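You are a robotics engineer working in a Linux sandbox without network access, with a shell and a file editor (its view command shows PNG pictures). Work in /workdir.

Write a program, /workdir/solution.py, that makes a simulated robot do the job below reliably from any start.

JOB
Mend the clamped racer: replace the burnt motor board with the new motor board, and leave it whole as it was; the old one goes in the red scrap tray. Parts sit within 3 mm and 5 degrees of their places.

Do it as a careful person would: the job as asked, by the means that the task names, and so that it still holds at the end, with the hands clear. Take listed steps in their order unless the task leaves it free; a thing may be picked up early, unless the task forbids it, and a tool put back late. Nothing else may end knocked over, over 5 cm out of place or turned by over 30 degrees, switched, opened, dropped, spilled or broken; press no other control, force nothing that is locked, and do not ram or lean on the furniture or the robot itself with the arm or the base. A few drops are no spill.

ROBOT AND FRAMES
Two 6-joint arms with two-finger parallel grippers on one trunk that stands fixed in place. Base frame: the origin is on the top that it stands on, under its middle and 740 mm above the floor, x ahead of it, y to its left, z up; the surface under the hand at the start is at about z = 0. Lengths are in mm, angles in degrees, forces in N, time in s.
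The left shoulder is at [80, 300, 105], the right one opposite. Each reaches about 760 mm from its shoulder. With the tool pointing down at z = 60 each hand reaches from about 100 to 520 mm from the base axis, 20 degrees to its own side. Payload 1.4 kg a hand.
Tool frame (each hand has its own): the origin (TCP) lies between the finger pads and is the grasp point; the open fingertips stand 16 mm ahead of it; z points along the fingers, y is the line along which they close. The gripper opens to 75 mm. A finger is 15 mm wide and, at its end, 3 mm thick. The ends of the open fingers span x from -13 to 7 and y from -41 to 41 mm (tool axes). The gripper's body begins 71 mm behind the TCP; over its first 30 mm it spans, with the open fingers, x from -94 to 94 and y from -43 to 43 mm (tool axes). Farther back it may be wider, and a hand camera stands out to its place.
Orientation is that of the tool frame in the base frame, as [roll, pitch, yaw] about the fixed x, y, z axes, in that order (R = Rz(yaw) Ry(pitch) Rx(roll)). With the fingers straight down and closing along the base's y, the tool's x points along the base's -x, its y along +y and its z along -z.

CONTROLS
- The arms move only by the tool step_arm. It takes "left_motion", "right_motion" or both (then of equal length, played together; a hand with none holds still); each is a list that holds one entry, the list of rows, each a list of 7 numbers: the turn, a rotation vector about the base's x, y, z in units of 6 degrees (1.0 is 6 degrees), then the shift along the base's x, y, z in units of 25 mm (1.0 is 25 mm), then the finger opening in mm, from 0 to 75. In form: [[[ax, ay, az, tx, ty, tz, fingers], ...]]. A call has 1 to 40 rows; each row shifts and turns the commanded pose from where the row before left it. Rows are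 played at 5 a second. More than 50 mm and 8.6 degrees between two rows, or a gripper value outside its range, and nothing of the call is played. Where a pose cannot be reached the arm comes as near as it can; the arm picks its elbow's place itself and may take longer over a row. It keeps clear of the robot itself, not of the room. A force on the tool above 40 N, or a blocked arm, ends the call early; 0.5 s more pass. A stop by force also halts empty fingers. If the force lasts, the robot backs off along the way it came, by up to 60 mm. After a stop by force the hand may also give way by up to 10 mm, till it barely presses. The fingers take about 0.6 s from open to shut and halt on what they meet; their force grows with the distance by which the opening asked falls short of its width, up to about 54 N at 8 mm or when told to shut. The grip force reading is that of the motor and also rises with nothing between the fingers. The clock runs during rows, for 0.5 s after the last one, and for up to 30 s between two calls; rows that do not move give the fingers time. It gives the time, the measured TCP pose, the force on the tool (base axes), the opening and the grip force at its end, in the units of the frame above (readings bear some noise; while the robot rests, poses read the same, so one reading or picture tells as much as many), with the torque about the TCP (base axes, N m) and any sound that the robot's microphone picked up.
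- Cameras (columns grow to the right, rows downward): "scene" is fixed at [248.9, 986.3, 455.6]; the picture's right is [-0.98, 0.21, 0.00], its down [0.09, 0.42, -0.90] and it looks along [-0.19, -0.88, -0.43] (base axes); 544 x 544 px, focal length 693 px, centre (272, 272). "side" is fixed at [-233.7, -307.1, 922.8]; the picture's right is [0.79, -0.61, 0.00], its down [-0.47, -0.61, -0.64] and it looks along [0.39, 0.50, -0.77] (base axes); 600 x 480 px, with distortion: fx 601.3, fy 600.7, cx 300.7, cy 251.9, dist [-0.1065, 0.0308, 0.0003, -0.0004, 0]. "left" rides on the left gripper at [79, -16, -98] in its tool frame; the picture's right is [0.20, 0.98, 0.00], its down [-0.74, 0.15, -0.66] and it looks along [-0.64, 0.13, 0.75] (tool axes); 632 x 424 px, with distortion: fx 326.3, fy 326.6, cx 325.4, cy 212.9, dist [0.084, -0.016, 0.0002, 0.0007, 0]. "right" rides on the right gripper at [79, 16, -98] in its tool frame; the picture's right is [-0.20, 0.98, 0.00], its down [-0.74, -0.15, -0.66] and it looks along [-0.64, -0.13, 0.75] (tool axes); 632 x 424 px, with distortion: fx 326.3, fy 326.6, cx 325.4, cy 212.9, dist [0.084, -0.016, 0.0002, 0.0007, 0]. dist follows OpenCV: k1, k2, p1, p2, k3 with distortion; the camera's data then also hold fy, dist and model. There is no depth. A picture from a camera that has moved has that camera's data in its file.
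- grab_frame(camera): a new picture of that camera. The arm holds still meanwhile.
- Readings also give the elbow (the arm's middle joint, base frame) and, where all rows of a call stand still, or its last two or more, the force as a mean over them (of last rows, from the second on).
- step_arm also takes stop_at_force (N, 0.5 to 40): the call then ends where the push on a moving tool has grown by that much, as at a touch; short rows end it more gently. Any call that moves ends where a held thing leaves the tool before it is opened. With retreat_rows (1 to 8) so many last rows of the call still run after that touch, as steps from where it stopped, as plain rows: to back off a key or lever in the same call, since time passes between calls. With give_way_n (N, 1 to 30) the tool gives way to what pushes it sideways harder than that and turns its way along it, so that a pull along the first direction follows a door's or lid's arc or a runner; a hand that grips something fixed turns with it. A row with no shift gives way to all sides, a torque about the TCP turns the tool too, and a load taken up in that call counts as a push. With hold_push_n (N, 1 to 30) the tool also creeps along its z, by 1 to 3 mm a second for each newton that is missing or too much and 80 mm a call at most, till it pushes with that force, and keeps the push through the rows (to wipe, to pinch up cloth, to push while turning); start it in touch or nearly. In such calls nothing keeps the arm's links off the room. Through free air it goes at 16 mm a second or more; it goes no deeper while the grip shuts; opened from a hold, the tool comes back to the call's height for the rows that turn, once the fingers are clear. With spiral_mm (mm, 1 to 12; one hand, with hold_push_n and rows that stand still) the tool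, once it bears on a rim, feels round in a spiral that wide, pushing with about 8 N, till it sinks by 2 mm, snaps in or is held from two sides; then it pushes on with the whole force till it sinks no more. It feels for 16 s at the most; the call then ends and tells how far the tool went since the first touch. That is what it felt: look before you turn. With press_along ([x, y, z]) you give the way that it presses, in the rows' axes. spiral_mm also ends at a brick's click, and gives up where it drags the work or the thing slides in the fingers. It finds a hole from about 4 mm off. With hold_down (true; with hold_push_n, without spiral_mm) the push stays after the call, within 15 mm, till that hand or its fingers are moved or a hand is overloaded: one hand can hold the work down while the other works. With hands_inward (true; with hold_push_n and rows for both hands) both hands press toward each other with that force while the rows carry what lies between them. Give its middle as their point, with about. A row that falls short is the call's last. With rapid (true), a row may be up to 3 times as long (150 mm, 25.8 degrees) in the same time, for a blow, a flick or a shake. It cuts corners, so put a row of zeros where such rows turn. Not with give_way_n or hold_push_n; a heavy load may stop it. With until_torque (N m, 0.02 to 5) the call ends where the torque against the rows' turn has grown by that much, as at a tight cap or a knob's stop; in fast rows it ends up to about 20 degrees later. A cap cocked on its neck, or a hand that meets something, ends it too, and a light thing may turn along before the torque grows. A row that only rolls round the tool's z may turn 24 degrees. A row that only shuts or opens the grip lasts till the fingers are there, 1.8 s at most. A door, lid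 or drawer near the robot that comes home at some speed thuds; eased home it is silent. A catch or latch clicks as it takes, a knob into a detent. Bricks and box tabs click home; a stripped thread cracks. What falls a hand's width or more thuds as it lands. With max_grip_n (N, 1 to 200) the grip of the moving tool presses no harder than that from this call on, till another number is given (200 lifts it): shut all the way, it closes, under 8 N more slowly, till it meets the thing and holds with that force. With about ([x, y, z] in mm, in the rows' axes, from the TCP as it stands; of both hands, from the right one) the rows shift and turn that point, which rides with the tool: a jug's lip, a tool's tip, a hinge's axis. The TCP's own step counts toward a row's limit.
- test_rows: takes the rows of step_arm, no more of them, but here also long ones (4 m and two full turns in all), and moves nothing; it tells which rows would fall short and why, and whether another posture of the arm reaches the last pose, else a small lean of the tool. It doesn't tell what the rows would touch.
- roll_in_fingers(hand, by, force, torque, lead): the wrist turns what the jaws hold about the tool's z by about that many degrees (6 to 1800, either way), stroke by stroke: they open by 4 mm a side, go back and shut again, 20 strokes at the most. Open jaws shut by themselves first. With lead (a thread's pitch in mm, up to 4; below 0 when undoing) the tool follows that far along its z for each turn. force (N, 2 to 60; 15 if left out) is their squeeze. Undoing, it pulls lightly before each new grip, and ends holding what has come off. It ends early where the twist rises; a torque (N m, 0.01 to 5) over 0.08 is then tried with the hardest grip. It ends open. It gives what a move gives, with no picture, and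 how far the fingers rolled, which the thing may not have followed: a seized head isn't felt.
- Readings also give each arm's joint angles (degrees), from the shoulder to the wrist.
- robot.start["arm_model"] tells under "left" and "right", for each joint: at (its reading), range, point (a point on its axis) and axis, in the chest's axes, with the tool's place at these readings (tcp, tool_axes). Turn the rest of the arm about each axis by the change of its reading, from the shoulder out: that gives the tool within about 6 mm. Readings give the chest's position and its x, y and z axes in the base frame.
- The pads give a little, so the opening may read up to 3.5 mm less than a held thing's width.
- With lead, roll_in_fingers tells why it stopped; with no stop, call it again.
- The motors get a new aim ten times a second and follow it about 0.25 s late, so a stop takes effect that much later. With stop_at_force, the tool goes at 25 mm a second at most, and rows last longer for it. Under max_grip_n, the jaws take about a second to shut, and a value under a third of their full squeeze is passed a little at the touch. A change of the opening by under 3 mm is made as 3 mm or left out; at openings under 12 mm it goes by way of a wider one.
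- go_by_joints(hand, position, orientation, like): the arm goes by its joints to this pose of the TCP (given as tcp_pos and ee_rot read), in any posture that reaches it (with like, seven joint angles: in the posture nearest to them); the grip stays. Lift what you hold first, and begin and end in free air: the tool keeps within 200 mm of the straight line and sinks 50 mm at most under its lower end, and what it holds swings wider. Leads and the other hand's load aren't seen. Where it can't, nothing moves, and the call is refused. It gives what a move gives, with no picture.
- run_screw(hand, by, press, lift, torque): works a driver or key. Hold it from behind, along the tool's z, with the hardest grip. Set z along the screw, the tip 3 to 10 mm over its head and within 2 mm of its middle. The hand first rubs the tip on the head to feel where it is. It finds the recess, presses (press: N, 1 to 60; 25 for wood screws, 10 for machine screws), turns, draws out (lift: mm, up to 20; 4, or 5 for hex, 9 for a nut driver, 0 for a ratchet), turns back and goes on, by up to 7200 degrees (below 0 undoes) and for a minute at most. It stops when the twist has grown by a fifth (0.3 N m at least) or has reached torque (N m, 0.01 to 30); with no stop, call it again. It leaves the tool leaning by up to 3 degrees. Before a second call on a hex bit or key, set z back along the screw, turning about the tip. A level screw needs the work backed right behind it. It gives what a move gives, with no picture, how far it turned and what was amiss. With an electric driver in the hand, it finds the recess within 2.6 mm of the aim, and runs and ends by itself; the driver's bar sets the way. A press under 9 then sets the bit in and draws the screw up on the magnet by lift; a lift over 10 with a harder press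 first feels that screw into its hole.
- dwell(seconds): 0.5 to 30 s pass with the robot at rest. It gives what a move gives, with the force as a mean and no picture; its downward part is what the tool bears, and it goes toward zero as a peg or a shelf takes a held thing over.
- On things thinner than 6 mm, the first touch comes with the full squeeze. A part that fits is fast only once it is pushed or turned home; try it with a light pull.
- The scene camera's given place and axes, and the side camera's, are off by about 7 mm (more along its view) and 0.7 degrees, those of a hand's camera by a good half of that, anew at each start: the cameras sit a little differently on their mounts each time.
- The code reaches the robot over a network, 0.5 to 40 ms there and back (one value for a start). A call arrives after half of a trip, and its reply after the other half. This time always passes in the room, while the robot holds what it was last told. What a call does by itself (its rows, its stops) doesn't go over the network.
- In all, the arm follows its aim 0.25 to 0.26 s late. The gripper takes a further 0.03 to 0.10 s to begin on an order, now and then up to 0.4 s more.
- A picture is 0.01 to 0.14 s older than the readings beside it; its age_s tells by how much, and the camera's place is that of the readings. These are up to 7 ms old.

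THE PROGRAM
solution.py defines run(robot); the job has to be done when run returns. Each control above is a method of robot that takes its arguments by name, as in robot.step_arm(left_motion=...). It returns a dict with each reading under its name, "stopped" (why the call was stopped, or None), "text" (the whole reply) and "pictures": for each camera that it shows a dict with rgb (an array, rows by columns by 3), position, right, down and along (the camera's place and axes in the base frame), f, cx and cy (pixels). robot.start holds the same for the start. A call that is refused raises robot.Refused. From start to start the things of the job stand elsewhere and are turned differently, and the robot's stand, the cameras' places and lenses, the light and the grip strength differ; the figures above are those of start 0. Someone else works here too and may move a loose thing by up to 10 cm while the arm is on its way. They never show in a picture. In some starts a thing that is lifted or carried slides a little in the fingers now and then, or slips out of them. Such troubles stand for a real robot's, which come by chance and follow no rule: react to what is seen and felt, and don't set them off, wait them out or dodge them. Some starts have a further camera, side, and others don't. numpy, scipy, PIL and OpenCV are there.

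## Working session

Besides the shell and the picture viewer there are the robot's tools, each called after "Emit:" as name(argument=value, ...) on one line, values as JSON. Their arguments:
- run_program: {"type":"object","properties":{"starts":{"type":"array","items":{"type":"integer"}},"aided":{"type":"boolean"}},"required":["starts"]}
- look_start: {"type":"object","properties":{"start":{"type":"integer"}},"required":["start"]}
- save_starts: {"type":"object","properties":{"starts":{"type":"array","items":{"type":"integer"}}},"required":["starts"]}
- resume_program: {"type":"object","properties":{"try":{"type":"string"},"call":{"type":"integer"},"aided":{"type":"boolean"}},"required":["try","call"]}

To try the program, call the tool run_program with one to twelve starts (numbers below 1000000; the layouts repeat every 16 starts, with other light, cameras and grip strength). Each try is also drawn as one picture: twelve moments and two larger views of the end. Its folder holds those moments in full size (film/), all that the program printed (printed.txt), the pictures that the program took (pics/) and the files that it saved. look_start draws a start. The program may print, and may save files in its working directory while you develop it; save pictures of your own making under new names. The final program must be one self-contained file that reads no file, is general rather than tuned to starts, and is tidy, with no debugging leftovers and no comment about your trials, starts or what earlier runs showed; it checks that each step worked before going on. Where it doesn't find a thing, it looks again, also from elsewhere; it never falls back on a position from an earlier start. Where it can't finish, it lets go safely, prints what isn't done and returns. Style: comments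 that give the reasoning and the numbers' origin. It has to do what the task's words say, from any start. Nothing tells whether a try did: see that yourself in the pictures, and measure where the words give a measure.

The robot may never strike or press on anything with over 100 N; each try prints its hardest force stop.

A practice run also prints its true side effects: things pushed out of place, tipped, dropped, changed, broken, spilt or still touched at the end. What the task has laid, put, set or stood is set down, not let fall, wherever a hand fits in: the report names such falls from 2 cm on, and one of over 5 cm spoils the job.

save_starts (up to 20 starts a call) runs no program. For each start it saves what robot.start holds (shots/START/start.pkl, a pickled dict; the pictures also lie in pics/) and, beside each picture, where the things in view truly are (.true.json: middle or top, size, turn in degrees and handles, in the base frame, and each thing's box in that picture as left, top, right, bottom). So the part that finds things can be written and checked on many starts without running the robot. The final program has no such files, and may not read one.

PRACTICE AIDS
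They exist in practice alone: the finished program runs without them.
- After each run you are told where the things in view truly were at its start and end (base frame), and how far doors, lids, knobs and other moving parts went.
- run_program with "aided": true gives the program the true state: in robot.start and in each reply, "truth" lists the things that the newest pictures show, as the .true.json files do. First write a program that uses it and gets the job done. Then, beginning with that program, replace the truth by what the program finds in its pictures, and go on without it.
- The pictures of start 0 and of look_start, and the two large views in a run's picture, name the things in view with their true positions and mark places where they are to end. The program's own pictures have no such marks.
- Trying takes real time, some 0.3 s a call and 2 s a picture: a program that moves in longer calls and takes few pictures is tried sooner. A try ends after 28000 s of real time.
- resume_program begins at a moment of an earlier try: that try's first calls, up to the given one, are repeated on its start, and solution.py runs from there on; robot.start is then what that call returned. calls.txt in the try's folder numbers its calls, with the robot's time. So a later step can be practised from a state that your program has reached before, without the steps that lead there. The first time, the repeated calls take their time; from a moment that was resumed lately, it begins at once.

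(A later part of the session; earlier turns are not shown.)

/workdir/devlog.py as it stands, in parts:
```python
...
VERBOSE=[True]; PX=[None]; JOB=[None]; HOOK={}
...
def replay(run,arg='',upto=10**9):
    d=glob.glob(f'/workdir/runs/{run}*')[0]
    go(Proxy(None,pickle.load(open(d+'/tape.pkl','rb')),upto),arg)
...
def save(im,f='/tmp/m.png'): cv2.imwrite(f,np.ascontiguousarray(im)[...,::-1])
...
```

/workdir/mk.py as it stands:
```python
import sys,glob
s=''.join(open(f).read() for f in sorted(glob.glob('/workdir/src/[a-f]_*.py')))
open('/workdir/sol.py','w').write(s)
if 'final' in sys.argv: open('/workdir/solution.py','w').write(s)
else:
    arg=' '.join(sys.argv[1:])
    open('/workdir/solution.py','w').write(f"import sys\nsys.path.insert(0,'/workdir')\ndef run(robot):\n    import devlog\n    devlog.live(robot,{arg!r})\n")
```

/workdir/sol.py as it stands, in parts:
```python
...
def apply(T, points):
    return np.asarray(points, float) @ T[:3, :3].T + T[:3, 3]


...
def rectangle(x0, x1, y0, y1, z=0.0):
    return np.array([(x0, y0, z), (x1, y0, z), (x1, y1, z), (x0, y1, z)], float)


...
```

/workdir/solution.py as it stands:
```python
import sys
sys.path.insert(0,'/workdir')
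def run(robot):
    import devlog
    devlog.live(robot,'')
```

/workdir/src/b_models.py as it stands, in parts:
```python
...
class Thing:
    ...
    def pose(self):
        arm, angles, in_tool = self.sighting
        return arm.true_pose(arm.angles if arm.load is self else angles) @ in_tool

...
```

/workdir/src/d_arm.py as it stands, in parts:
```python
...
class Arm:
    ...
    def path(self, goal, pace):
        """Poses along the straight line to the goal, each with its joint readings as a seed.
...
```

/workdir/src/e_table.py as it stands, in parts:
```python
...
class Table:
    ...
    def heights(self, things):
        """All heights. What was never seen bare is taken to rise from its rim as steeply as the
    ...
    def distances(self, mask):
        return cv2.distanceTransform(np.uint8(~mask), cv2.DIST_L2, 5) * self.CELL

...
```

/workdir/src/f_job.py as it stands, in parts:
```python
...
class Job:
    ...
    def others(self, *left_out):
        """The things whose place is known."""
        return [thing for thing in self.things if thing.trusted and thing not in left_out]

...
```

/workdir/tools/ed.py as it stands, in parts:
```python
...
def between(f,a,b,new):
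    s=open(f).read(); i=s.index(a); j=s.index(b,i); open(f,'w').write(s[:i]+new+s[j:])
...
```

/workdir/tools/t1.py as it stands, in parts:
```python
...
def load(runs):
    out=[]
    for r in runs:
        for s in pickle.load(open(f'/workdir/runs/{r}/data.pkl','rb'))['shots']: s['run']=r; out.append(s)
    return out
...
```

```bash
cd /workdir; sed -n 1,330p src/f_job.py
```

```text
# ----------------------------------------------------------------------------------- the job

STACK, TRAY, TABLE = 'on the racer', 'in the tray', 'on the table'

# Two rounds of places to look from, for the left hand (the right one's are their mirror image):
# x, y, z of the TCP, its yaw, and how far the fingers lean forward. Each round covers all of the
# table that the hands can reach. They lie nearer to the robot than the hands start, where
# nothing tall stands.
LOOKOUTS = (((225, 330, 160, 75, 20), (225, 370, 140, -45, 0), (200, 250, 140, -90, 20),
             (150, 130, 180, -105, 10), (200, 170, 160, 30, 10)),
            ((200, 370, 160, 75, 10), (200, 330, 140, -30, 0), (225, 250, 140, -75, 0),
             (200, 130, 160, -120, 0), (225, 130, 160, -90, 0), (225, 210, 160, 45, 10)))
REST = (225, 320, 130, 0, 0)

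LEANS = (0, 8, -8, 16, -16, 24, -24, 30)   # any more, and the gripper's body meets the table
DETOUR = 6   # the cost of one more grasp, on the scale of strain and crowding


def mirrored(arm, x, y, z, yaw, lean):
    side = np.sign(arm.base[1])
    return pose([x, side * y, z], turn([0, -lean, 0]) @ DOWN, side * yaw)


class Job:
    def __init__(self, robot):
        self.arms = [Arm(robot, 'left'), Arm(robot, 'right')]
        self.calibration, self.table = Calibration(self.arms), Table(self.arms)
        self.racer, self.tray = racer_frame(), scrap_tray()
        self.burnt, self.new = burnt_board(), new_board()
        self.controller, self.canopy = flight_controller(), canopy()
        self.things = [self.racer, self.tray, self.burnt, self.new, self.controller, self.canopy]
        self.stack = [self.burnt, self.controller, self.canopy]
        self.fitter = None     # the arm that works on the racer
        self.working = None    # the arm that is away from its resting place
        self.setbacks = []     # (arm, tool pose, cost) of what did not work
        self.steps = [(self.canopy, TABLE), (self.controller, TABLE), (self.burnt, TRAY),
                      (self.new, STACK), (self.controller, STACK), (self.canopy, STACK)]

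    # ---- seeing things

    def others(self, *left_out):
        """The things whose place is known."""
        return [thing for thing in self.things if thing.trusted and thing not in left_out]

    def screens(self, view, *left_out):
        return view.fingers + [planes for thing in self.others(*left_out)
                               for planes in planes_of(thing.solids, thing.pose)]

    def seat(self, height):
        """The level pose at that height over the stack's middle."""
        return levelled(self.racer.pose @ pose([0, 0, height]))

    def fit_racer(self, view, guess, shift, tilt, starts):
        """Fit the frame, with the top part on it, from one start after the other."""
        outlines = self.racer.outlines + [outline.lifted(part.seat) for part in self.stack[-1:]
                                          for outline in part.outlines if outline.kind != 'hole']
        solids = self.racer.solids + [Solid(solid.points + [0, 0, part.seat])
                                      for part in self.stack for solid in part.solids]
        screens, fits = self.screens(view, self.racer, *self.stack), []
        for start in starts:
            fits.append(Fit(view, outlines, solids, screens, guess, shift, tilt, start))
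            if fits[-1].match > 0.8:
                break
        fit = max(fits, key=lambda fit: fit.match * fit.amount, default=None)
        return fit if fit and fit.match > 0.6 and fit.amount > 40 else None

    def note_racer(self, view, fit):
        for thing, height in [(self.racer, 0)] + [(part, part.seat) for part in self.stack]:
            thing.note(view.arm, view.angles, fit.pose @ pose([0, 0, height]))
            thing.trusted = True

    def see_racer(self, view):
        """Sight the racer near where it is known to be."""
        guess = self.calibration.racer
        laden = view.arm.load is not None

        def starts():
            yield guess
            for part in [] if laden else self.stack[-1:]:
                face, _ = match_face(view, part, raised(guess, part.seat), 50, range(-9, 10, 3),
                                     view.fingers)
                yield raised(face, -part.seat)
            for sx, sy in CORNERS:
                yield pose([3 * sx, 3 * sy, 0]) @ guess

        # A held part hides most of the frame; then the calibration has to supply the tilt.
        fit = self.fit_racer(view, guess, *((3, 0.7) if laden else (15, 4)), starts())
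        if fit:
            self.note_racer(view, fit)
            if not laden:
                self.calibration.add(view, fit)
        return fit is not None

    def fit_loose(self, view, thing, floors):
        """All fits of the thing in the view, as (fit, floor). The leaflet shows the same things,
        but its prints do not match a level thing of the true size at the true height."""
        screens, out = self.screens(view, thing), []
        for floor in floors:
            for place in paint_spots(view, thing, floor):
                if floor > TRAY_FLOOR and self.racer.trusted and self.off_racer(place) > 110:
                    continue
                start, score = match_face(view, thing, pose(place), max(thing.half) * 1.2,
                                          range(0, thing.symmetry, 6), screens)
                if score < 0.25:
                    continue
                distance = length(place - view.eye)
                fit = Fit(view, thing.outlines, thing.solids, screens, start, 5 + distance / 20, 4)
                if fit.match > 0.65 and fit.amount > 25 and tilt_of(fit.pose) < 12:
                    if abs(fit.pose[2, 3] - floor) < 6 + distance / 10:
                        out.append((fit, floor))
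        return out

    def off_racer(self, place):
        return length(place[:2] - self.racer.pose[:2, 3])

    def see(self, view, thing):
        """Sight a thing anywhere in the view."""
        if thing in self.stack:
            return self.see_racer(view)
        floors = [0] if thing is self.tray or not thing.sighting else [0, thing.seat]
        fit, floor = max(self.fit_loose(view, thing, floors), default=(None, 0),
                         key=lambda found: found[0].match ** 2 * found[0].amount)
        thing.trusted = fit is not None
        if fit is None:
            return False
        T = fit.pose if thing.lettering is None else read_lettering(view, thing, fit.pose)
        if thing.sighting:   # of its equal poses, keep to the one it had
            change = wrap(yaw_of(thing.pose) - yaw_of(T))
            T = T @ pose(yaw=thing.symmetry * round(change / thing.symmetry))
        thing.note(view.arm, view.angles, T)
        if thing is self.tray or self.place_of(thing) == TABLE:
            self.calibration.add(view, fit, 0)
        if thing is not self.tray:
            self.table.note_under(thing)
        return True

    def see_held(self, view):
        """Measure how the part lies in the fingers; it may have slid or tipped in them."""
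        part, guess = view.arm.load, view.arm.load.pose
        fits = []
        for drop, pitch in ((0, 0), (5, 0), (0, 12), (0, -12), (10, 0), (5, 24), (5, -24)):
            start = moved(guess, np.r_[0, 0, -drop, view.tool[:3, 1] * pitch], guess[:3, 3])
            fits.append(Fit(view, part.outlines, part.solids, view.fingers, guess, 6, 8, start,
                            (16, 12, 8, 5, 3, 2, 2)))
            if fits[-1].match > 0.8:
                break
        fit = max(fits, key=lambda fit: fit.match)
        if fit.match > 0.6:
            part.note(view.arm, view.angles, fit.pose)
        return fit.match > 0.6

    def place_of(self, part):
        """Where a part that is not held lies, by its last sighting; None if in no proper place."""
        T = part.pose
        if part in self.stack:
            return STACK
        if self.tray.trusted and np.all(np.abs((inverse(self.tray.pose) @ T)[:2, 3]) < self.tray.half):
            return TRAY if T[2, 3] < TRAY_FLOOR + 8 and tilt_of(T) < 10 else None
        return TABLE if T[2, 3] < 6 + length(part.in_hand[:3, 3]) / 15 and tilt_of(T) < 8 else None

    def look(self, arm):
        view = arm.look()
        self.table.note(view, self.screens(view))
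        return view

    def viewpoints(self, arm, place, wrists):
        """Poses that look at a place from 130 mm up, with the wrist turned by these angles."""
        radius = length(place[:2] - arm.base)
        near = arm.base + (place[:2] - arm.base) * np.clip(radius, 150, 340) / radius
        yaws = arm.bearing(place) + np.array(wrists)
        return [pose([*near, 130], DOWN, yaw) @ pose([25, 0, 0]) for yaw in yaws]

    def find(self, thing):
        """Look for a thing: from here, round where it was, then over the whole table."""
        arms, stops = self.arms, []
        if self.working:
            stops.append((self.working, None))
        if thing.sighting:
            place = thing.pose[:3, 3]
            arms = sorted(arms, key=lambda arm: length(place[:2] - arm.base))
            stops += [(arms[0], T) for T in self.viewpoints(arms[0], place, (0, 80, -80))]
        stops += [(arm, mirrored(arm, *lookout)) for lookouts in LOOKOUTS for arm in arms
                  for lookout in lookouts]
        for arm, T in stops:
            if T is not None:
                self.travel(arm, T)
            view = self.look(arm)
            if self.see(view, thing):
                return view
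        raise GiveUp(f'the {thing.name} is nowhere to be seen')

    # ---- the first look round

    def survey(self):
        views = []
        for lookouts in LOOKOUTS:
            for arm in self.arms:
                own = []
                for lookout in lookouts:
                    self.travel(arm, mirrored(arm, *lookout))
                    own.append(arm.look())
                arm.calibrate_colours(own)
                if not arm.calibrate_mount(own):
                    raise GiveUp(f'the {arm.side} camera does not show its fingers')
                for view in own:
                    view.refresh()
                self.table.learn(own)
                views += own
            if self.discover_racer(views):
                break
        else:
            raise GiveUp('the racer is nowhere to be seen')

        # Views with the wrist turned well to both sides tell the joints' errors apart.
        place = self.racer.pose[:3, 3]
        self.fitter = min(self.arms, key=lambda arm: length(place[:2] - arm.base))
        for T in self.viewpoints(self.fitter, place, (-75, 0, 75)):
            self.travel(self.fitter, T)
            views.append(self.fitter.look())
            self.see_racer(views[-1])
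        for thing in (self.tray, self.new):
            self.discover(thing, views)
        for view in views:
            view.refresh()
            self.table.note(view, self.screens(view))
        for thing in (self.tray, self.new):
            if not thing.trusted:
                self.find(thing)

    def discover_racer(self, views):
        """The racer is found by its canopy, and borne out by the frame round it."""
        found = []
        for view in views:
            for top, _ in self.fit_loose(view, self.canopy, [self.canopy.seat]):
                start = top.pose @ pose([0, 0, -self.canopy.seat])
                fit = self.fit_racer(view, levelled(start), 20, 4, [start])
                if fit:
                    found.append((fit, view))
        if found:
            fit, best = max(found, key=lambda pair: pair[0].match ** 2 * pair[0].amount)
            self.note_racer(best, fit)
            self.calibration.add(best, fit)
            for view in views:
                if view is not best:
                    view.refresh()
                    if view.shows(self.seat(76)[None, :3, 3], view.fingers)[0]:
                        self.see_racer(view)
        return bool(found)

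    def discover(self, thing, views):
        found = []
        for view in views:
            view.refresh()
            found += [(fit.match ** 2 * fit.amount, view) for fit, _ in self.fit_loose(view, thing, [0])]
        if found:
            self.see(max(found, key=lambda pair: pair[0])[1], thing)

    # ---- moving about

    def make_way(self, arm):
        """One hand works at a time; the other waits at its side of the table."""
        if self.working not in (None, arm):
            self.rest()

    def travel(self, arm, goal):
        """Go to the goal, keeping hand and load 12 mm above all that lies within 30 mm of them,
        and above a board's height in any case."""
        self.make_way(arm)
        self.working = arm
        heights = self.table.known([thing for thing in self.things
                                    if thing.sighting and thing is not arm.load])
        size = 2 * int(30 / Table.CELL) + 1
        heights = cv2.dilate(heights, cv2.getStructuringElement(cv2.MORPH_ELLIPSE, (size, size)))
        probes = hand_probes(max(arm.gap, arm.order))
        if arm.load:
            probes = np.vstack([probes, apply(arm.load.in_hand, arm.load.corners)])
        path = arm.path(goal, 25)
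        poses = np.array([arm.tool] + [T for T, _ in path])
        points, places = np.array([apply(T, probes) for T in poses]), poses[:, :3, 3]
        lack = np.maximum(self.table.at(heights, points[..., :2]), 20) + 12 - points[..., 2]
        # The hand lags, so it starts to climb early: slopes of 1 in 2 at the most.
        needed = (places[:, 2] + lack.max(1) - length(places[:, None, :2] - places[:, :2]) / 2).max(1)
        if needed[0] > places[0, 2] + 3:
            arm.settle(raised(arm.tool, needed[0] - places[0, 2]), 5, 15)
        stopped = arm.follow([(raised(T, max(0, z - T[2, 3])), seed)
                              for (T, seed), z in zip(path, needed[1:])])
        if stopped:
            raise Mishap(f'the {arm.side} hand was stopped on its way: {stopped}')
        if length(goal[:3, 3] - arm.tool[:3, 3]) > 8:
            arm.settle(goal, 8, 15)

    def rest(self):
        arm = self.working
        arm.order = 75.0
        self.travel(arm, mirrored(arm, *REST))
        self.working = None

    # ---- choosing grasps and places

    def hand_cost(self, part, arm, hold, heights, places, yaws):
        """The cost (places by yaws) of the tool's pose hold, shifted and turned so."""
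        headings = yaws + heading(hold)
        room = self.table.room(heights, apply(hold, hand_probes(part.opening)), places, yaws)
        cost = crowding(room) + strain(arm, places, headings)
        for other, T, penalty in self.setbacks:
            if other is arm:
                cost += penalty * np.outer(length(places - T[:2, 3]) < 30,
                                           np.abs(wrap(headings - heading(T))) < 40)
        return cost

    def setback(self, arm, T, penalty, message):
        """Make the tool pose T less likely to be chosen again; returns the Mishap to raise."""
        self.setbacks.append((arm, T, penalty))
        return Mishap(message)

    def next_moves(self, part, goal, holds, direct=True):
        """For each way to hold the part, (arm, tool pose in its frame): the cost of bringing it
        to the goal, and where it is to go next, which is STACK or a pose to set it down in.

        Where a hold does not serve at the goal, the part is set down on the table on the way,
        placed and turned so that the hold which does serve is an easy one.
        """
        here, heights = part.pose, self.table.heights(self.others(part))
        yaws = np.arange(0.0, 360, 15) + yaw_of(self.racer.pose)
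        outline = np.vstack([part.corners, disc(0, 0, part.half[0]), disc(0, 0, 8)])
        outline = np.unique(outline.round() * [1, 1, 0], axis=0)

        def costs(ways, places, floor):
            """The upright hand reaches 415 mm with room to lift; leaning out, it reaches less."""
            common = (crowding(self.table.room(heights, outline + [0, 0, floor], places, yaws))
```

```bash
cd /workdir; sed -n 331,610p src/f_job.py; cat devlog.py; cat tools/leaf.py tools/off.py tools/brief.sh tools/ed.py
```

```text
                      + np.abs(wrap(yaws - yaw_of(here))) / 180)
            out = []
            for arm, hold in ways:
                near = length(places - arm.base) < 415 - 5.5 * max(lean_of(hold), 0)
                cost = self.hand_cost(part, arm, raised(hold, floor), heights, places, yaws)
                out.append(np.where(near[:, None], common + cost, np.inf))
            return np.array(out)

        def best(cost, places, floor):
            row, column = np.unravel_index(np.argmin(cost), cost.shape)
            return cost[row, column], pose([*places[row], floor], yaw=yaws[column])

        # Only the racer's own arm, with its camera over the nose, sees the posts well enough.
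        finishers, finish = [(self.fitter, part.grasp(0))], np.zeros(1)
        moves = [(np.inf, None)] * len(holds)
        if goal == TRAY:
            places = apply(self.tray.pose, [(x, y, 0) for x in range(-20, 21, 10)
                                            for y in range(-30, 31, 10)])[:, :2]
            finishers = [(arm, part.grasp(yaw)) for arm in self.arms for yaw in part.grasps]
            finish = costs(finishers, places, TRAY_FLOOR).min((1, 2))
            if direct:
                moves = [best(cost, places, TRAY_FLOOR) for cost in costs(holds, places, TRAY_FLOOR)]
        elif goal == STACK and direct:
            moves = [(0 if arm is self.fitter and abs(heading(hold)) < 45 and abs(lean_of(hold)) < 12
                      else np.inf, STACK) for arm, hold in holds]

        places = self.table.places[::4, ::4][(heights == 0)[::4, ::4]]
        places = places[np.min([length(places - arm.base) for arm in self.arms], 0) < 400]
        onward = np.min(costs(finishers, places, 0) + finish[:, None, None], 0)
        # Where no finisher reaches, the part at least gets nearer to one.
        onward = np.minimum(onward, 30 + length(places - self.fitter.base)[:, None] / 20)
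        onward += DETOUR * (1 + part.rests) + length(places - here[:2, 3])[:, None] / 100
        relays = [best(cost + onward, places, 0) for cost in costs(holds, places, 0)]
        return [min(pair, key=lambda move: move[0]) for pair in zip(moves, relays)]

    def destination(self, arm, goal, direct=True):
        """Where the held part is to go next."""
        part = arm.load
        cost, target = self.next_moves(part, goal, [(arm, inverse(part.in_hand))], direct)[0]
        if not np.isfinite(cost):
            raise Mishap(f'there is no place for the {part.name}')
        return target

    def choose_grasp(self, part, goal):
        """The best arm and hold for taking the part, counting what has to follow. Close to the
        racer or to the robot's feet and mast, the hand may only fit in with a lean."""
        if part in self.stack:
            return self.fitter, part.grasp(0)
        heights, place = self.table.heights(self.others(part)), part.pose[:2, 3]
        ways = [(arm, yaw) for arm in self.arms for yaw in part.grasps]
        moves = self.next_moves(part, goal, [(arm, part.grasp(yaw)) for arm, yaw in ways])
        options = []
        for (arm, yaw), (onward, _) in zip(ways, moves):
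            for lean in LEANS:
                hold = part.grasp(yaw, lean)
                T = part.lying @ hold
                if arm.bends_to(T) and arm.bends_to(raised(T, part.height)):
                    cost = self.hand_cost(part, arm, pose([*-place, 0]) @ T, heights, place[None], np.zeros(1))
                    options.append((cost.item() + onward + (lean / 10) ** 2, arm, hold))
        for cost, arm, hold in sorted(options, key=lambda option: option[0]):
            self.make_way(arm)
            if np.isfinite(cost) and arm.reaches(part.lying @ hold, part.opening):
                return arm, hold
        part.trusted = False
        raise Mishap(f'no hand gets at the {part.name}')

    # ---- handling parts

    def pick(self, arm, part, hold):
        planned, clear = part.pose, part.height - part.tips + 8

        def goal():
            return part.lying @ hold

        arm.order = part.opening
        self.travel(arm, raised(goal(), clear + 45))
        for _ in range(4):
            if not self.see(self.look(arm), part):
                part.trusted = False
                raise Mishap(f'the {part.name} is not where it was')
            change = difference(part.pose, planned)
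            if length(change[:2]) > 30 or abs(change[5]) > 12:
                raise Mishap(f'the {part.name} lies otherwise than planned for')
            miss = difference(raised(goal(), clear), arm.tool)
            if length(miss[:2]) < 3 and abs(miss[2]) < 5 and length(miss[3:]) < 3:
                break
            arm.settle(raised(goal(), clear), 2.5, 12)
        else:
            raise self.setback(arm, goal(), 5, f'the hand does not get over the {part.name}')

        height = arm.lower(goal(), 8)
        if height > 2.5:
            raise self.setback(arm, goal(), 5, f'the fingers met something beside the {part.name}')
        if height < -2:   # so deep, they would also shut on what lies under the part
            arm.settle(goal(), 2, 4)
        # The fingers draw the part into their middle and square to them.
        x, _, z = (inverse(arm.tool) @ part.pose)[:3, 3]
        in_hand = pose([x, 0, z], inverse(hold)[:3, :3])
        arm.set_fingers(0.0)
        if not arm.grips(part):
            part.trusted = False
            raise Mishap(f'the fingers shut to {arm.gap} mm, which is not the {part.name}')
        on_posts = part.pose[2, 3] > 30 and self.off_racer(part.pose[:3, 3]) < 15
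        arm.load, self.stack = part, [other for other in self.stack if other is not part]
        part.note(arm, arm.angles, arm.tool @ in_hand)
        if on_posts:
            self.draw_off(arm)
        else:
            self.draw_out(arm)

    def draw_off(self, arm):
        """Lift the part straight up until it is clear of the posts."""
        part, top = arm.load, raised(arm.tool, POST_TOP + 12 - arm.load.pose[2, 3])
        for _ in range(3):
            arm.glide(top, 5, stop_at_force=20)
            if part.pose[2, 3] > POST_TOP + 6:
                return
        arm.unload()
        raise Mishap(f'the {part.name} does not come off')

    def draw_out(self, arm):
        """A part that lies close by a motor is drawn aside before it is lifted past it."""
        part = arm.load
        shifts = np.vstack([disc(0, 0, radius)[:, :2] for radius in (0, 10, 20, 30)])
        probes = np.vstack([apply(arm.tool, hand_probes(arm.gap))]
                           + [apply(raised(part.pose, 6), solid.points) for solid in part.solids])
        room = self.table.room(self.table.heights(self.others(part)), probes, shifts, [0])[:, 0]
        shift = shifts[np.argmax(np.minimum(room, 10) - length(shifts) / 10)]
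        if shift.any():
            arm.glide(raised(arm.tool, 8), 5)
            arm.glide(pose([*shift, 0]) @ arm.tool, 5, stop_at_force=10)

    def let_go(self, arm):
        """Open the fingers and lift them clear, to where the camera sees the part well."""
        part = arm.unload()
        arm.set_fingers(part.opening)
        arm.settle(raised(arm.tool, part.height - part.tips + 50), 8, 12)

    def set_down(self, arm, target):
        part = arm.load
        goal = target @ inverse(part.in_hand)
        if not (arm.bends_to(goal) and arm.reaches(goal, part.opening)):
            raise self.setback(arm, goal, 50, f'the {arm.side} hand does not fit where the {part.name} was to go')
        self.travel(arm, raised(goal, 25))
        height = arm.lower(target @ inverse(part.in_hand), 5, 12)
        if abs(height) > 4:   # it may have slid in the fingers
            self.see_held(arm.look())
            if arm.lower(target @ inverse(part.in_hand), 5, 12) > 6:
                self.table.note_obstacle(target[:2, 3])
                raise Mishap(f'something lies where the {part.name} was to go')
        self.let_go(arm)

    def check_tray(self, arm):
        """The tray is loose and may have been moved: see it again before anything is laid in."""
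        before = self.tray.pose
        self.travel(arm, self.viewpoints(arm, before[:3, 3], [wrap(heading(arm.tool) - arm.bearing(before[:3, 3])).clip(-60, 60)])[0])
        if not self.see(self.look(arm), self.tray):
            raise Mishap('the tray is not where it was')

    def line_up(self, arm, height, within):
        """Bring the held part over the stack's middle, seeing both in the same picture."""
        part = arm.load
        for _ in range(5):
            view = arm.look()
            if not (self.see_held(view) and self.see_racer(view)):
                raise Mishap(f'the {part.name} and the racer are not both in sight')
            miss = difference(self.seat(height), part.pose)
            if length(miss[:2]) < within and -3 < miss[2] < 1.5 and abs(miss[5]) < 1 and length(miss[3:5]) < 2:
                return
            arm.glide(self.seat(height) @ inverse(part.in_hand), 4, stop_at_force=8)

    def mount(self, arm):
        part = arm.load
        self.travel(arm, self.seat(POST_TOP + 20) @ inverse(part.in_hand))
        if part.entry < POST_TOP:
            self.line_up(arm, POST_TOP + 5, 2)
            arm.lower(self.seat(part.entry + 8) @ inverse(part.in_hand), 6)
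        self.line_up(arm, part.entry + 4, 1)
        goal = self.seat(part.seat) @ inverse(part.in_hand)
        height = arm.lower(goal, 5, 12)
        if height > 2:   # it bears on the posts' tips: feel round for the holes
            arm.play([np.zeros(6)] * 2, hold_push_n=6, spiral_mm=4)
            height = arm.tool[2, 3] - goal[2, 3]
        if 2 < height < part.entry - part.seat - 3:
            height = arm.lower(goal, 8, 15)
        if height > 4:
            self.draw_off(arm)
            raise Mishap(f'the {part.name} stays {height:.0f} mm above its seat')
        self.let_go(arm)

    def snapped(self):
        """The canopy pops as it comes off its catch, and snaps as it goes home."""
        return [sound for sound in self.fitter.sounds if sound in ('pop', 'snap')][-1:] == ['snap']

    def press_home(self):
        """Press on the middle of the canopy with shut fingers. Held in them it would bear on
        one edge; free, it levels itself, and its catch takes at 15 to 20 N."""
        arm = self.fitter
        top = self.seat(self.canopy.seat + self.canopy.height + 16) @ pose(axes=DOWN)
        arm.order = 0.0
        self.travel(arm, raised(top, 15))
        arm.settle(raised(top, 8), 2, 8)
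        if abs(arm.lower(top, 4, 8)) < 6:
            for force in (22, 30):
                if not self.snapped():
                    arm.play([np.zeros(6)] * 10, hold_push_n=force)
        arm.settle(raised(top, 35), 8, 12)
        return self.snapped()

    def check_seat(self, part, view):
        """A part seen in its seat belongs to the stack again."""
        if part not in self.stack and self.off_racer(part.pose[:3, 3]) < 10 and self.see_racer(view):
            miss = difference(part.pose, self.racer.pose @ pose([0, 0, part.seat]))
            if length(miss[:3]) < 2.5 and length(miss[3:]) < 4:
                self.stack.append(part)

    def bring(self, part, goal):
        """Move a part to its goal, and see it there. After a mishap it is looked for anew."""
        failed_fits = part.rests = 0
        for _ in range(20):
            try:
                arm = self.working
                if arm is None or arm.load is None:
                    if not part.trusted:
                        self.check_seat(part, self.find(part))
                    if self.place_of(part) == goal:
                        if goal != STACK or part is not self.canopy or self.press_home():
                            return
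                    if goal == TRAY and not self.tray.trusted:
                        self.find(self.tray)
                    arm, hold = self.choose_grasp(part, goal)
                    self.pick(arm, part, hold)
                    failed_fits = 0
                # A part that twice fails to go on is set down, to be taken afresh.
                direct = self.tray.trusted if goal == TRAY else failed_fits < 2
                target = self.destination(arm, goal, direct)
                if target is STACK:
                    failed_fits += 1
                    self.mount(arm)
                else:
                    if target[2, 3] == TRAY_FLOOR:
                        self.check_tray(arm)
                        target = self.destination(arm, goal)
                    self.set_down(arm, target)
                    part.rests += 1
            except Mishap as mishap:
                print(f'{mishap}; trying again')
                self.back_off()
        raise GiveUp(f'the {part.name} could not be brought {goal}')

    def back_off(self):
        arm = self.working
        if arm.load is None and arm.gap < arm.order - 5 or arm.load is None and arm.order == 0:
            arm.set_fingers(60.0)
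        arm.glide(raised(arm.tool, max(0, 105 - arm.tool[2, 3])), 10)

    def work(self):
        self.survey()
        while self.steps:
            self.bring(*self.steps[0])
            self.steps.pop(0)
        self.rest()


def run(robot):
    job = Job(robot)
    try:
        job.work()
        print('Done: the new motor board is in the racer, the burnt one in the tray.')
    except (GiveUp, Mishap) as reason:
        print(f'Stopped: {reason}.')
        print('Not done:', '; '.join(f'{part.name} {goal}' for part, goal in job.steps))
"""dev harness: records replies, logs, replays"""
import sys,pickle,time,glob,traceback,importlib,os
import numpy as np, cv2
sys.path.insert(0,'/workdir')
import sol
np.set_printoptions(precision=1,suppress=True,linewidth=220)
class End(BaseException): pass
def pack(r):
    r=dict(r)
    if r.get('pictures'):
        r['pictures']={k:{**p,'rgb':cv2.imencode('.png',np.asarray(p['rgb'])[...,::-1],[cv2.IMWRITE_PNG_COMPRESSION,1])[1]} for k,p in r['pictures'].items()}
    return r
def unpack(r):
    r=dict(r)
    if r.get('pictures'):
        r['pictures']={k:{**p,'rgb':cv2.imdecode(p['rgb'],1)[...,::-1].copy()} for k,p in r['pictures'].items()}
    return r
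class Refused(Exception): pass
class Proxy:
    def __init__(s,robot,tape=None,upto=10**9):
        s.robot=robot; s.tape=tape; s.upto=upto; s.rec=[]; s.n=0; s.truth={}
        s.start=unpack(tape['start']) if tape else robot.start
        s.Refused=robot.Refused if robot else Refused
    def __getattr__(s,name):
        def call(**kw):
            if s.tape and s.n<min(s.upto,len(s.tape['calls'])):
                n,k,r=s.tape['calls'][s.n]
                if n!=name or k.keys()!=kw.keys(): print('TAPE DIVERGES at',s.n+1,n,name,list(k),list(kw)); raise End()
                s.rec.append((n,k,r)); r=unpack(r)
            elif s.robot is None: raise End()
            else:
                r=getattr(s.robot,name)(**kw); s.rec.append((name,kw,pack(r)))
            s.n+=1
            if 'truth' in r:
                t=r['truth']; t=t['things'] if isinstance(t,dict) else t
                for x in t: s.truth[x['name']]=x
            if name=='test_rows':
                if 'every' not in r['text']: print(f'  #{s.n} test',r['text'][:120])
            elif name!='grab_frame':
                h='left' if 'left_motion' in kw else 'right'
                extra=[l for l in r['text'].split('\n') if not l.startswith(('left_','right_','time_s','chest','left joints','right joints','stopped'))]
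                o={k:v for k,v in kw.items() if 'motion' not in k}
                rows=np.array(kw[h+'_motion'][0])
                if VERBOSE[0]: print(f"  #{s.n} t{r['time_s']} {h[0]} n{len(rows)} d{rows[:,3:6].sum(0)*25} {o or ''} p{np.array(r[h+'_tcp_pos'])} F{np.array(r[h+'_wrist_force'])} gap {r[h+'_finger_gap']}/{r[h+'_gripper_force']}",(r['stopped'] or '')[:70],[e[:110] for e in extra] or '')
            return r
        return call
VERBOSE=[True]; PX=[None]; JOB=[None]; HOOK={}
def fmt(T): return f"{T[:3,3]} yaw {sol.yaw_of(T):.1f} tilt {sol.tilt_of(T):.1f}"
def instrument():
    if hasattr(sol,'_done'): return
    sol._done=True
    def wrapm(cls,name,before=None,after=None):
        f=getattr(cls,name)
        def g(self,*a,**k):
            if before: before(self,*a,**k)
            r=f(self,*a,**k)
            if after: after(self,r,*a,**k)
            if name in HOOK: HOOK[name](self,r,*a,**k)
            return r
        setattr(cls,name,g)
    J=sol.Job
    wrapm(J,'__init__',after=lambda s,r,*a:JOB.__setitem__(0,s))
    wrapm(sol.Arm,'look',after=lambda s,r:setattr(r,'n',PX[0].n))
    def fit_after(s,r,view,outlines,solids,screens,*a,**k):
        s.view,s.outlines,s.solids,s.screens=view,outlines,solids,screens; s.cam=view.to_camera@s.pose; FITS.append(s); LAST.append(s)
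        if len(FITS)>400: del FITS[0]
    wrapm(sol.Fit,'__init__',after=fit_after)
    def ms():
        o=' '.join(f'{f.match:.2f}/{f.amount:.0f}' for f in LAST); LAST.clear(); return '('+o+')'
    wrapm(sol.Arm,'calibrate_mount',after=lambda s,r,v:print('mount',s.side,sol.difference(s.mount,s.given_mount),ms()))
    def see_after(s,r,view,thing):
        if thing not in s.stack: print(f' see#{view.n}',thing.name,fmt(thing.pose) if r else 'NO',ms())
    wrapm(J,'see',after=see_after)
    wrapm(J,'see_racer',after=lambda s,r,view:print(f' racer#{view.n}',fmt(s.racer.pose) if r else 'NO',ms()))
    wrapm(J,'see_held',after=lambda s,r,view:print(f' held#{view.n}',view.arm.load.in_hand[:3,3],sol.turn_of(view.arm.load.in_hand@sol.pose(axes=sol.DOWN)),'' if r else 'NO',fmt(view.arm.load.pose),ms()))
    wrapm(J,'survey',after=lambda s,r:print('survey done: offsets',s.arms[0].offsets,s.arms[1].offsets,'racer',fmt(s.calibration.racer)))
    wrapm(J,'discover_racer',after=lambda s,r,v:print('discover_racer',r,ms()))
    wrapm(J,'discover',after=lambda s,r,t,v:print('discover',t.name,t.trusted,ms()))
    wrapm(J,'bring',before=lambda s,p,g:print('=== bring',p.name,g))
    wrapm(J,'choose_grasp',after=lambda s,r,p,g:print(' grasp',r[0].side,round(sol.heading(r[1])),'lean',round(sol.lean_of(r[1]))))
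    wrapm(J,'destination',after=lambda s,r,*a:print(' dest',r if isinstance(r,str) else fmt(r)))
    for n in ('pick','mount','set_down','find','line_up','let_go','press_home'): wrapm(J,n,before=lambda s,*a,n=n:print('-',n,*[x.name for x in a if hasattr(x,'name')]))
    wrapm(sol.Arm,'lower',after=lambda s,r,*a:print(f' lower -> {r:.1f}'))
    def seat_after(s,r,p,v):
        if s.off_racer(p.pose[:3,3])<30: print(' seat check',p.name,sol.difference(p.pose,s.racer.pose@sol.pose([0,0,p.seat])),p in s.stack)
    wrapm(J,'check_seat',after=seat_after)
FITS=[]; LAST=[]
def go(px,arg=''):
    instrument(); PX[0]=px; t=time.process_time()
    try:
        if 'survey' in arg:
            j=sol.Job(px); j.survey()
        elif 'exp' in arg:
            import exp; exp.run(px)
        else: sol.run(px)
    except End: print('end of tape')
    except Exception: traceback.print_exc(file=sys.stdout)
    j=JOB[0]
    if j: print('calls',px.n,'pics',sum(n=='grab_frame' for n,_,_ in px.rec),'cpu',round(time.process_time()-t,1),'offsets',j.arms[0].offsets,j.arms[1].offsets)
def live(robot,arg=''):
    tape=None; upto=0
    if arg.startswith('resume'):
        _,run,upto=arg.split()[:3]; tape=pickle.load(open(f'/workdir/runs/{run}/tape.pkl','rb')); upto=int(upto)
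    px=Proxy(robot,tape,upto)
    out=sys.stdout; sys.stdout=f=open('log.txt','w')
    try: go(px,arg)
    finally:
        sys.stdout=out; f.close(); pickle.dump(dict(start=pack(px.start),calls=px.rec),open('tape.pkl','wb'))
        L=open('log.txt').read().split('\n')
        print('\n'.join(l[:100] for l in L if 'trying again' in l or l.startswith(('Done','Stopped','Not done','Traceback','EXP','TAPE')) or 'Error' in l)[-(2500 if 'exp' in arg else 400):])
def replay(run,arg='',upto=10**9):
    d=glob.glob(f'/workdir/runs/{run}*')[0]
    go(Proxy(None,pickle.load(open(d+'/tape.pkl','rb')),upto),arg)
def draw(fit,sc=1.5,im=None):
    v=fit.view
    if im is None: im=cv2.resize(v.rgb.astype(np.uint8),None,fx=sc,fy=sc,interpolation=cv2.INTER_CUBIC)
    T=v.place@fit.cam
    for o in fit.outlines:
        P,px,n,_=sol.trace(v,o,T); ok=v.shows(sol.apply(T,P),fit.screens+sol.planes_of(fit.solids,T))
        if not ok.any(): continue
        t,w=sol.find_edges(v,o,px[ok],n[ok],2)
        for u,g in zip(px[ok],(sol.length(t-px[ok])<1.3)&(w>0.2)):
            cv2.circle(im,tuple(((u+0.5)*sc*16-8).astype(int).tolist()),12,(0,255,255) if g else (255,0,255),-1,cv2.LINE_AA,4)
    return im
def save(im,f='/tmp/m.png'): cv2.imwrite(f,np.ascontiguousarray(im)[...,::-1])
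if __name__=='__main__':
    if '-q' in sys.argv: VERBOSE[0]=False
    replay(sys.argv[1],' '.join(sys.argv[2:]))
"""least distance of hand/wrist to the true leaflet along the commanded paths"""
import sys,pickle,glob,json,numpy as np
sys.path.insert(0,'/workdir'); import devlog
from sol import *
def check(d):
    s=int(d.split('start')[1])%16
    L=[x for x in json.load(open(f'/workdir/shots/{s}/pics/000_scene.true.json'))['things'] if x['name']=='leaflet'][0]
    T=pose([*L['centre'][:2],0],yaw=L['yaw']+90)
    planes=Solid(apply(T,[(x,y,z) for y in (-210,210) for x,z in ((-96,0),(96,0),(57,265),(63,262))])).planes
    t=pickle.load(open(d+'/tape.pkl','rb'))
    class R: start=devlog.unpack(t['start'])
    arms={k:Arm(R,k) for k in ('left','right')}; res=[]
    for n,(c,k,r) in enumerate(t['calls']):
        if c!='step_arm': continue
        side='left' if 'left_motion' in k else 'right'; a=arms[side]; P=a.tool; best=(999,)
        for row in ([] if r['stopped'] else k[side+'_motion'][0]):
            P=moved(P,np.r_[np.array(row[3:6])*25,np.array(row[:3])*6],P[:3,3])
            h=(apply(P,hand_probes(row[6]))@planes[:,:3].T+planes[:,3]).max(1).min()
            c6=apply(P,[-46,0,-130]); b=c6[:2]-a.base; b=np.r_[b/length(b),0]
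            W=np.array([c6,c6+[0,0,35],c6+[0,0,35]+45*b,c6+[0,0,110]+10*b])
            w=(W@planes[:,:3].T+planes[:,3]).max(1).min()-42
            best=min(best,(round(min(h,w)),'hand' if h<w else 'wrist',n+1,side[0],P[:3,3].round().astype(int).tolist(),round(heading(P))))
        res.append(best); a.read(r)
    return sorted(res)[:2]
for a in sys.argv[1:]:
    for d in sorted(glob.glob(f'/workdir/runs/{a}*')): print(d.split('/')[-1],check(d))
"""offline views from tapes: job,view=setup(run); view(n)"""
import sys,pickle,glob,re,numpy as np,io,contextlib
sys.path.insert(0,'/workdir'); import devlog,sol
from sol import *
def setup(run):
    t=pickle.load(open(f'/workdir/runs/{run}/tape.pkl','rb'))
    devlog.instrument(); px=devlog.Proxy(None,t); devlog.PX[0]=px
    job=Job(px); arms={a.side:a for a in job.arms}
    def view(n):
        side,p=list(devlog.unpack(t['calls'][n-1][2])['pictures'].items())[0]
        a=arms[side]; a.read([r for c,k,r in t['calls'][:n] if c=='step_arm'][-1])
        a.take_reading(camera_pose(p)@inverse(a.given_mount),a.angles)
        v=View(a,p); v.n=n; return v
    own={'left':[],'right':[]}
    for n,(c,k,r) in enumerate(t['calls']):
        if c=='grab_frame' and len(own[k['camera']])<5: own[k['camera']].append(view(n+1))
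    with contextlib.redirect_stdout(io.StringIO()):
      for s,a in arms.items(): a.calibrate_colours(own[s]); a.calibrate_mount(own[s])
    m=re.findall(r'offsets \[(.*?)\] \[(.*?)\]',open(f'/workdir/runs/{run}/log.txt').read())[-1]
    for a,o in zip(job.arms,m): a.offsets=np.array(o.split(),float)
    job.tape=t
    return job,view
#!/bin/bash
# brief.sh run [pattern]
grep -E '^(===| grasp| dest|survey|calls|Done|Stopped)|trying again| NO| seat check' runs/$1/log.txt | cut -c1-${2:-130}
def sub(f,a,b,n=1):
    s=open(f).read(); assert s.count(a)>=1,(f,a); assert n!=1 or s.count(a)==1,(f,a,s.count(a)); open(f,'w').write(s.replace(a,b))
def between(f,a,b,new):
    s=open(f).read(); i=s.index(a); j=s.index(b,i); open(f,'w').write(s[:i]+new+s[j:])
A,B,C,D,E,F=['/workdir/src/'+x for x in ('a_geometry.py','b_models.py','c_vision.py','d_arm.py','e_table.py','f_job.py')]
```

```bash
cd /workdir; cat tools/map.py; tools/brief.sh 024_start22; python tools/leaf.py 024; python - <<'E'
import json
for s in range(16):
    L=[x for x in json.load(open(f'/workdir/shots/{s}/pics/000_scene.true.json'))['things']]
    l=[x for x in L if x['name']=='leaflet'][0]
    print(s,l['centre'],l['yaw'],[x['name'] for x in L] if s==0 else len(L))
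E
```

```text
import sys; sys.path.insert(0,'/workdir')
import devlog,sol,numpy as np,cv2,io,contextlib
devlog.VERBOSE[0]=False
V=[]
devlog.HOOK['look']=lambda s,r:V.append(r)
out=[]
for run in sys.argv[1:]:
    V.clear()
    with contextlib.redirect_stdout(io.StringIO()): devlog.replay(run,'survey')
    j=devlog.JOB[0]; t=j.table
    H=t.heights(j.others())
    m=cv2.applyColorMap(np.uint8(np.clip(H*2.5,0,255)),cv2.COLORMAP_JET)[...,::-1].copy(); m[H==0]=(255,255,255)
    out.append(m.transpose(1,0,2)[::-1,::-1])
    print(run,{a.side:v.round(2).tolist() for a,v in t.tints.items()})
if len(out)==1:
    ims=[]
    for v in (V[1],V[4],V[9]):
        rgb=cv2.blur(v.rgb,(5,5))+4; tint=np.log(rgb[...,[0,2]]/rgb[...,[1]])-t.tints[v.arm]
        ims.append(np.vstack([v.rgb,np.clip(np.dstack([128+tint[...,0]*500,(sol.length(tint)<0.1)*255,128+tint[...,1]*500]),0,255)]))
    im=cv2.resize(np.hstack(ims).astype(np.uint8),None,fx=0.5,fy=0.5,interpolation=cv2.INTER_AREA)
    pad=np.zeros((190,im.shape[1],3),np.uint8); pad[:,:330]=out[0]
    devlog.save(np.vstack([im,pad]))
else:
    while len(out)%3: out.append(out[0]*0)
    devlog.save(np.vstack([np.hstack(out[k:k+3]) for k in range(0,len(out),3)]))
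 racer#17 NO (0.52/101 0.52/101 0.52/101 0.52/101 0.52/101 0.52/101)
survey done: offsets [-0.1  0.3  0.1 -0.2  0.8  1.3] [-0.9  0.   0.2  0.3 -0.5 -0.6] racer [207.3  58.7   0. ] yaw 0.3 tilt 0.0
=== bring canopy on the table
 grasp left 0 lean 0
 dest [236. 204.   0.] yaw -59.6 tilt 0.0
=== bring flight controller on the table
 grasp left 0 lean 0
 dest [316. 252.   0.] yaw 0.2 tilt 0.0
=== bring burnt motor board in the tray
 grasp left 0 lean 0
 dest [ 60. 140.   0.] yaw 0.1 tilt 0.0
 grasp right 90 lean -8
 see#123 burnt motor board NO ()
the burnt motor board is not where it was; trying again
 grasp left -90 lean 8
 dest [-36. 188.   0.] yaw 15.2 tilt 0.0
the left hand does not fit where the burnt motor board was to go; trying again
 dest [ 44. 140.   0.] yaw -89.8 tilt 0.0
the left hand does not fit where the burnt motor board was to go; trying again
 dest [ 60. 140.   0.] yaw 90.2 tilt 0.0
 grasp left -90 lean 0
 dest [195.7 368.4   4. ] yaw 75.2 tilt 0.0
 dest [191.3 366.6   4. ] yaw 75.2 tilt 0.0
=== bring new motor board on the racer
 grasp right -90 lean 0
 dest [204. -84.   0.] yaw -134.8 tilt 0.0
 grasp left 0 lean 0
 dest on the racer
 seat check new motor board [-0.1  0.4  0.2  0.1  0.5  0.3] True
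=== bring flight controller on the racer
 grasp left 0 lean 0
 dest on the racer
 seat check flight controller [-0.4 -0.1  0.8 -0.2  0.1 -0.3] True
=== bring canopy on the racer
 grasp left 0 lean 0
 dest on the racer
 seat check canopy [ 0.9 -0.2  0.7 -0.  -0.   0.2] True
Done: the new motor board is in the racer, the burnt one in the tray.
calls 305 pics 53 cpu 48.3 offsets [-0.8  0.1  0.4 -0.2  1.   0.7] [-0.8  0.7  0.  -0.4 -0.5 -0.3]
024_start17 [(17, 'hand', 133, 'l', [304, 232, 26], -1), (18, 'hand', 44, 'l', [305, 231, 28], -1)]
024_start18 [(29, 'hand', 253, 'l', [349, 182, 27], 1), (29, 'hand', 254, 'l', [349, 181, 27], 1)]
024_start21 [(72, 'hand', 42, 'l', [262, 197, 27], -33), (77, 'hand', 43, 'l', [262, 197, 38], -33)]
024_start22 [(-4, 'hand', 259, 'l', [316, 251, 18], -1), (-3, 'hand', 58, 'l', [315, 249, 18], -1)]
024_start23 [(28, 'hand', 58, 'l', [266, 205, 19], -46), (28, 'hand', 265, 'l', [267, 205, 19], -47)]
024_start24 [(96, 'hand', 1, 'l', [383, 299, 119], 6), (129, 'hand', 149, 'r', [241, -214, 18], 1)]
0 [404.0, 237.0, 133.0] -92.0 ['new motor board', 'drone canopy', 'red scrap tray', 'leaflet', 'glue gun', 'scrap tray']
1 [495.0, 112.0, 133.0] -81.0 7
2 [541.0, 255.0, 133.0] -99.0 7
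3 [499.0, 157.0, 133.0] -109.0 7
4 [496.0, 31.0, 133.0] -86.0 7
5 [505.0, 179.0, 133.0] -86.0 7
6 [450.0, -11.0, 133.0] -92.0 7
7 [499.0, 65.0, 133.0] -76.0 6
8 [580.0, 153.0, 133.0] -98.0 7
9 [492.0, 44.0, 133.0] -97.0 7
10 [519.0, 266.0, 133.0] -107.0 6
11 [524.0, -74.0, 133.0] -83.0 7
12 [458.0, 20.0, 133.0] -102.0 7
13 [542.0, 80.0, 133.0] -78.0 7
14 [535.0, 274.0, 133.0] -93.0 6
15 [504.0, -156.0, 133.0] -86.0 7
```

```bash
cd /workdir; python - <<'E'
from tools.ed import *
between(E,'    def heights(self, things):','    def distances(self, mask):','''    def heights(self, things):
        """All heights. What was never seen bare is taken to rise from its rim as steeply as the
        leaflet on its stand does: 60 degrees, or 1.75 mm for each mm."""
        known = self.known(things)
        # Specks under 28 mm across that pass for table are pictures on the leaflet.
        bare = cv2.morphologyEx(np.uint8((self.votes > 0) | (known > 0)), cv2.MORPH_OPEN,
                                np.ones((7, 7), np.uint8)) > 0
        # The leaflet faces the robot and its sides are sheer, so there the depth counts from the
        # front rim. It may stand askew, so the greatest depth within 40 mm sideways is taken.
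        X = self.places[..., 0]
        front = np.fmax.accumulate(np.where(bare, X, np.nan), 1)
        depth = cv2.dilate(np.nan_to_num(X - front), np.ones((21, 1), np.uint8)) * ~bare
        depth = np.maximum(depth, self.distances(bare))
        return np.maximum(np.maximum(known, self.robot), 1.75 * np.maximum(depth - self.CELL, 0))

''')
E
python mk.py; cat > tools/map.py <<'E'
import sys,json; sys.path.insert(0,'/workdir')
import devlog,sol,numpy as np,cv2,io,contextlib
devlog.VERBOSE[0]=False
out=[]
for run in sys.argv[1:]:
    with contextlib.redirect_stdout(io.StringIO()): devlog.replay(run,'survey')
    j=devlog.JOB[0]; t=j.table
    H=t.heights(j.others())
    m=cv2.applyColorMap(np.uint8(np.clip(H*2,0,255)),cv2.COLORMAP_JET)[...,::-1].copy(); m[H==0]=(255,255,255)
    s=int(run.split('start')[1])%16
    L=[x for x in json.load(open(f'/workdir/shots/{s}/pics/000_scene.true.json'))['things'] if x['name']=='leaflet'][0]
    T=sol.pose([*L['centre'][:2],0],yaw=L['yaw']+90)
    P=sol.apply(T,sol.rectangle(-96,96,-210,210))[:,:2]
    cv2.polylines(m,[np.int32((P-t.ORIGIN)/4)],True,(255,0,255))
    m=np.ascontiguousarray(m.transpose(1,0,2)[::-1,::-1]); cv2.putText(m,run,(5,15),0,0.45,(255,255,255)); out.append(m)
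while len(out)%3: out.append(out[0]*0)
devlog.save(np.vstack([np.hstack(out[k:k+3]) for k in range(0,len(out),3)]))
E
python tools/map.py 024_start17 024_start18 024_start21 024_start22 024_start23 024_start24 023_start19 023_start20 018_start0; nproc; python -c "
import json
for s in (1,6): print([(x['name'],x.get('centre'),x.get('size')) for x in json.load(open(f'/workdir/shots/{s}/pics/000_scene.true.json'))['things']])"
```

```text
2
[('new motor board', [197.0, -140.0, 5.0], [42.0, 42.0, 10.0]), ('drone canopy', [197.0, 60.0, 58.0], [54.0, 70.0, 36.0]), ('red scrap tray', None, [124.0, 94.0]), ('scrap tray', [200.0, 350.0, 13.0], [140.0, 110.0, 25.0]), ('glue gun', [565.0, -460.0, 18.0], [185.0, 143.0, 35.0]), ('leaflet', [495.0, 112.0, 133.0], [420.0, 193.0, 265.0]), ('duct tape', [565.0, 580.0, 24.0], [115.0, 115.0, 48.0])]
[('new motor board', [67.0, -147.0, 5.0], [42.0, 42.0, 10.0]), ('drone canopy', [197.0, 60.0, 58.0], [54.0, 70.0, 36.0]), ('red scrap tray', None, [124.0, 94.0]), ('scrap tray', [200.0, 350.0, 13.0], [140.0, 110.0, 25.0]), ('glue gun', [565.0, -460.0, 18.0], [185.0, 143.0, 35.0]), ('leaflet', [450.0, -11.0, 133.0], [420.0, 193.0, 265.0]), ('duct tape', [565.0, 580.0, 24.0], [115.0, 115.0, 48.0])]
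```

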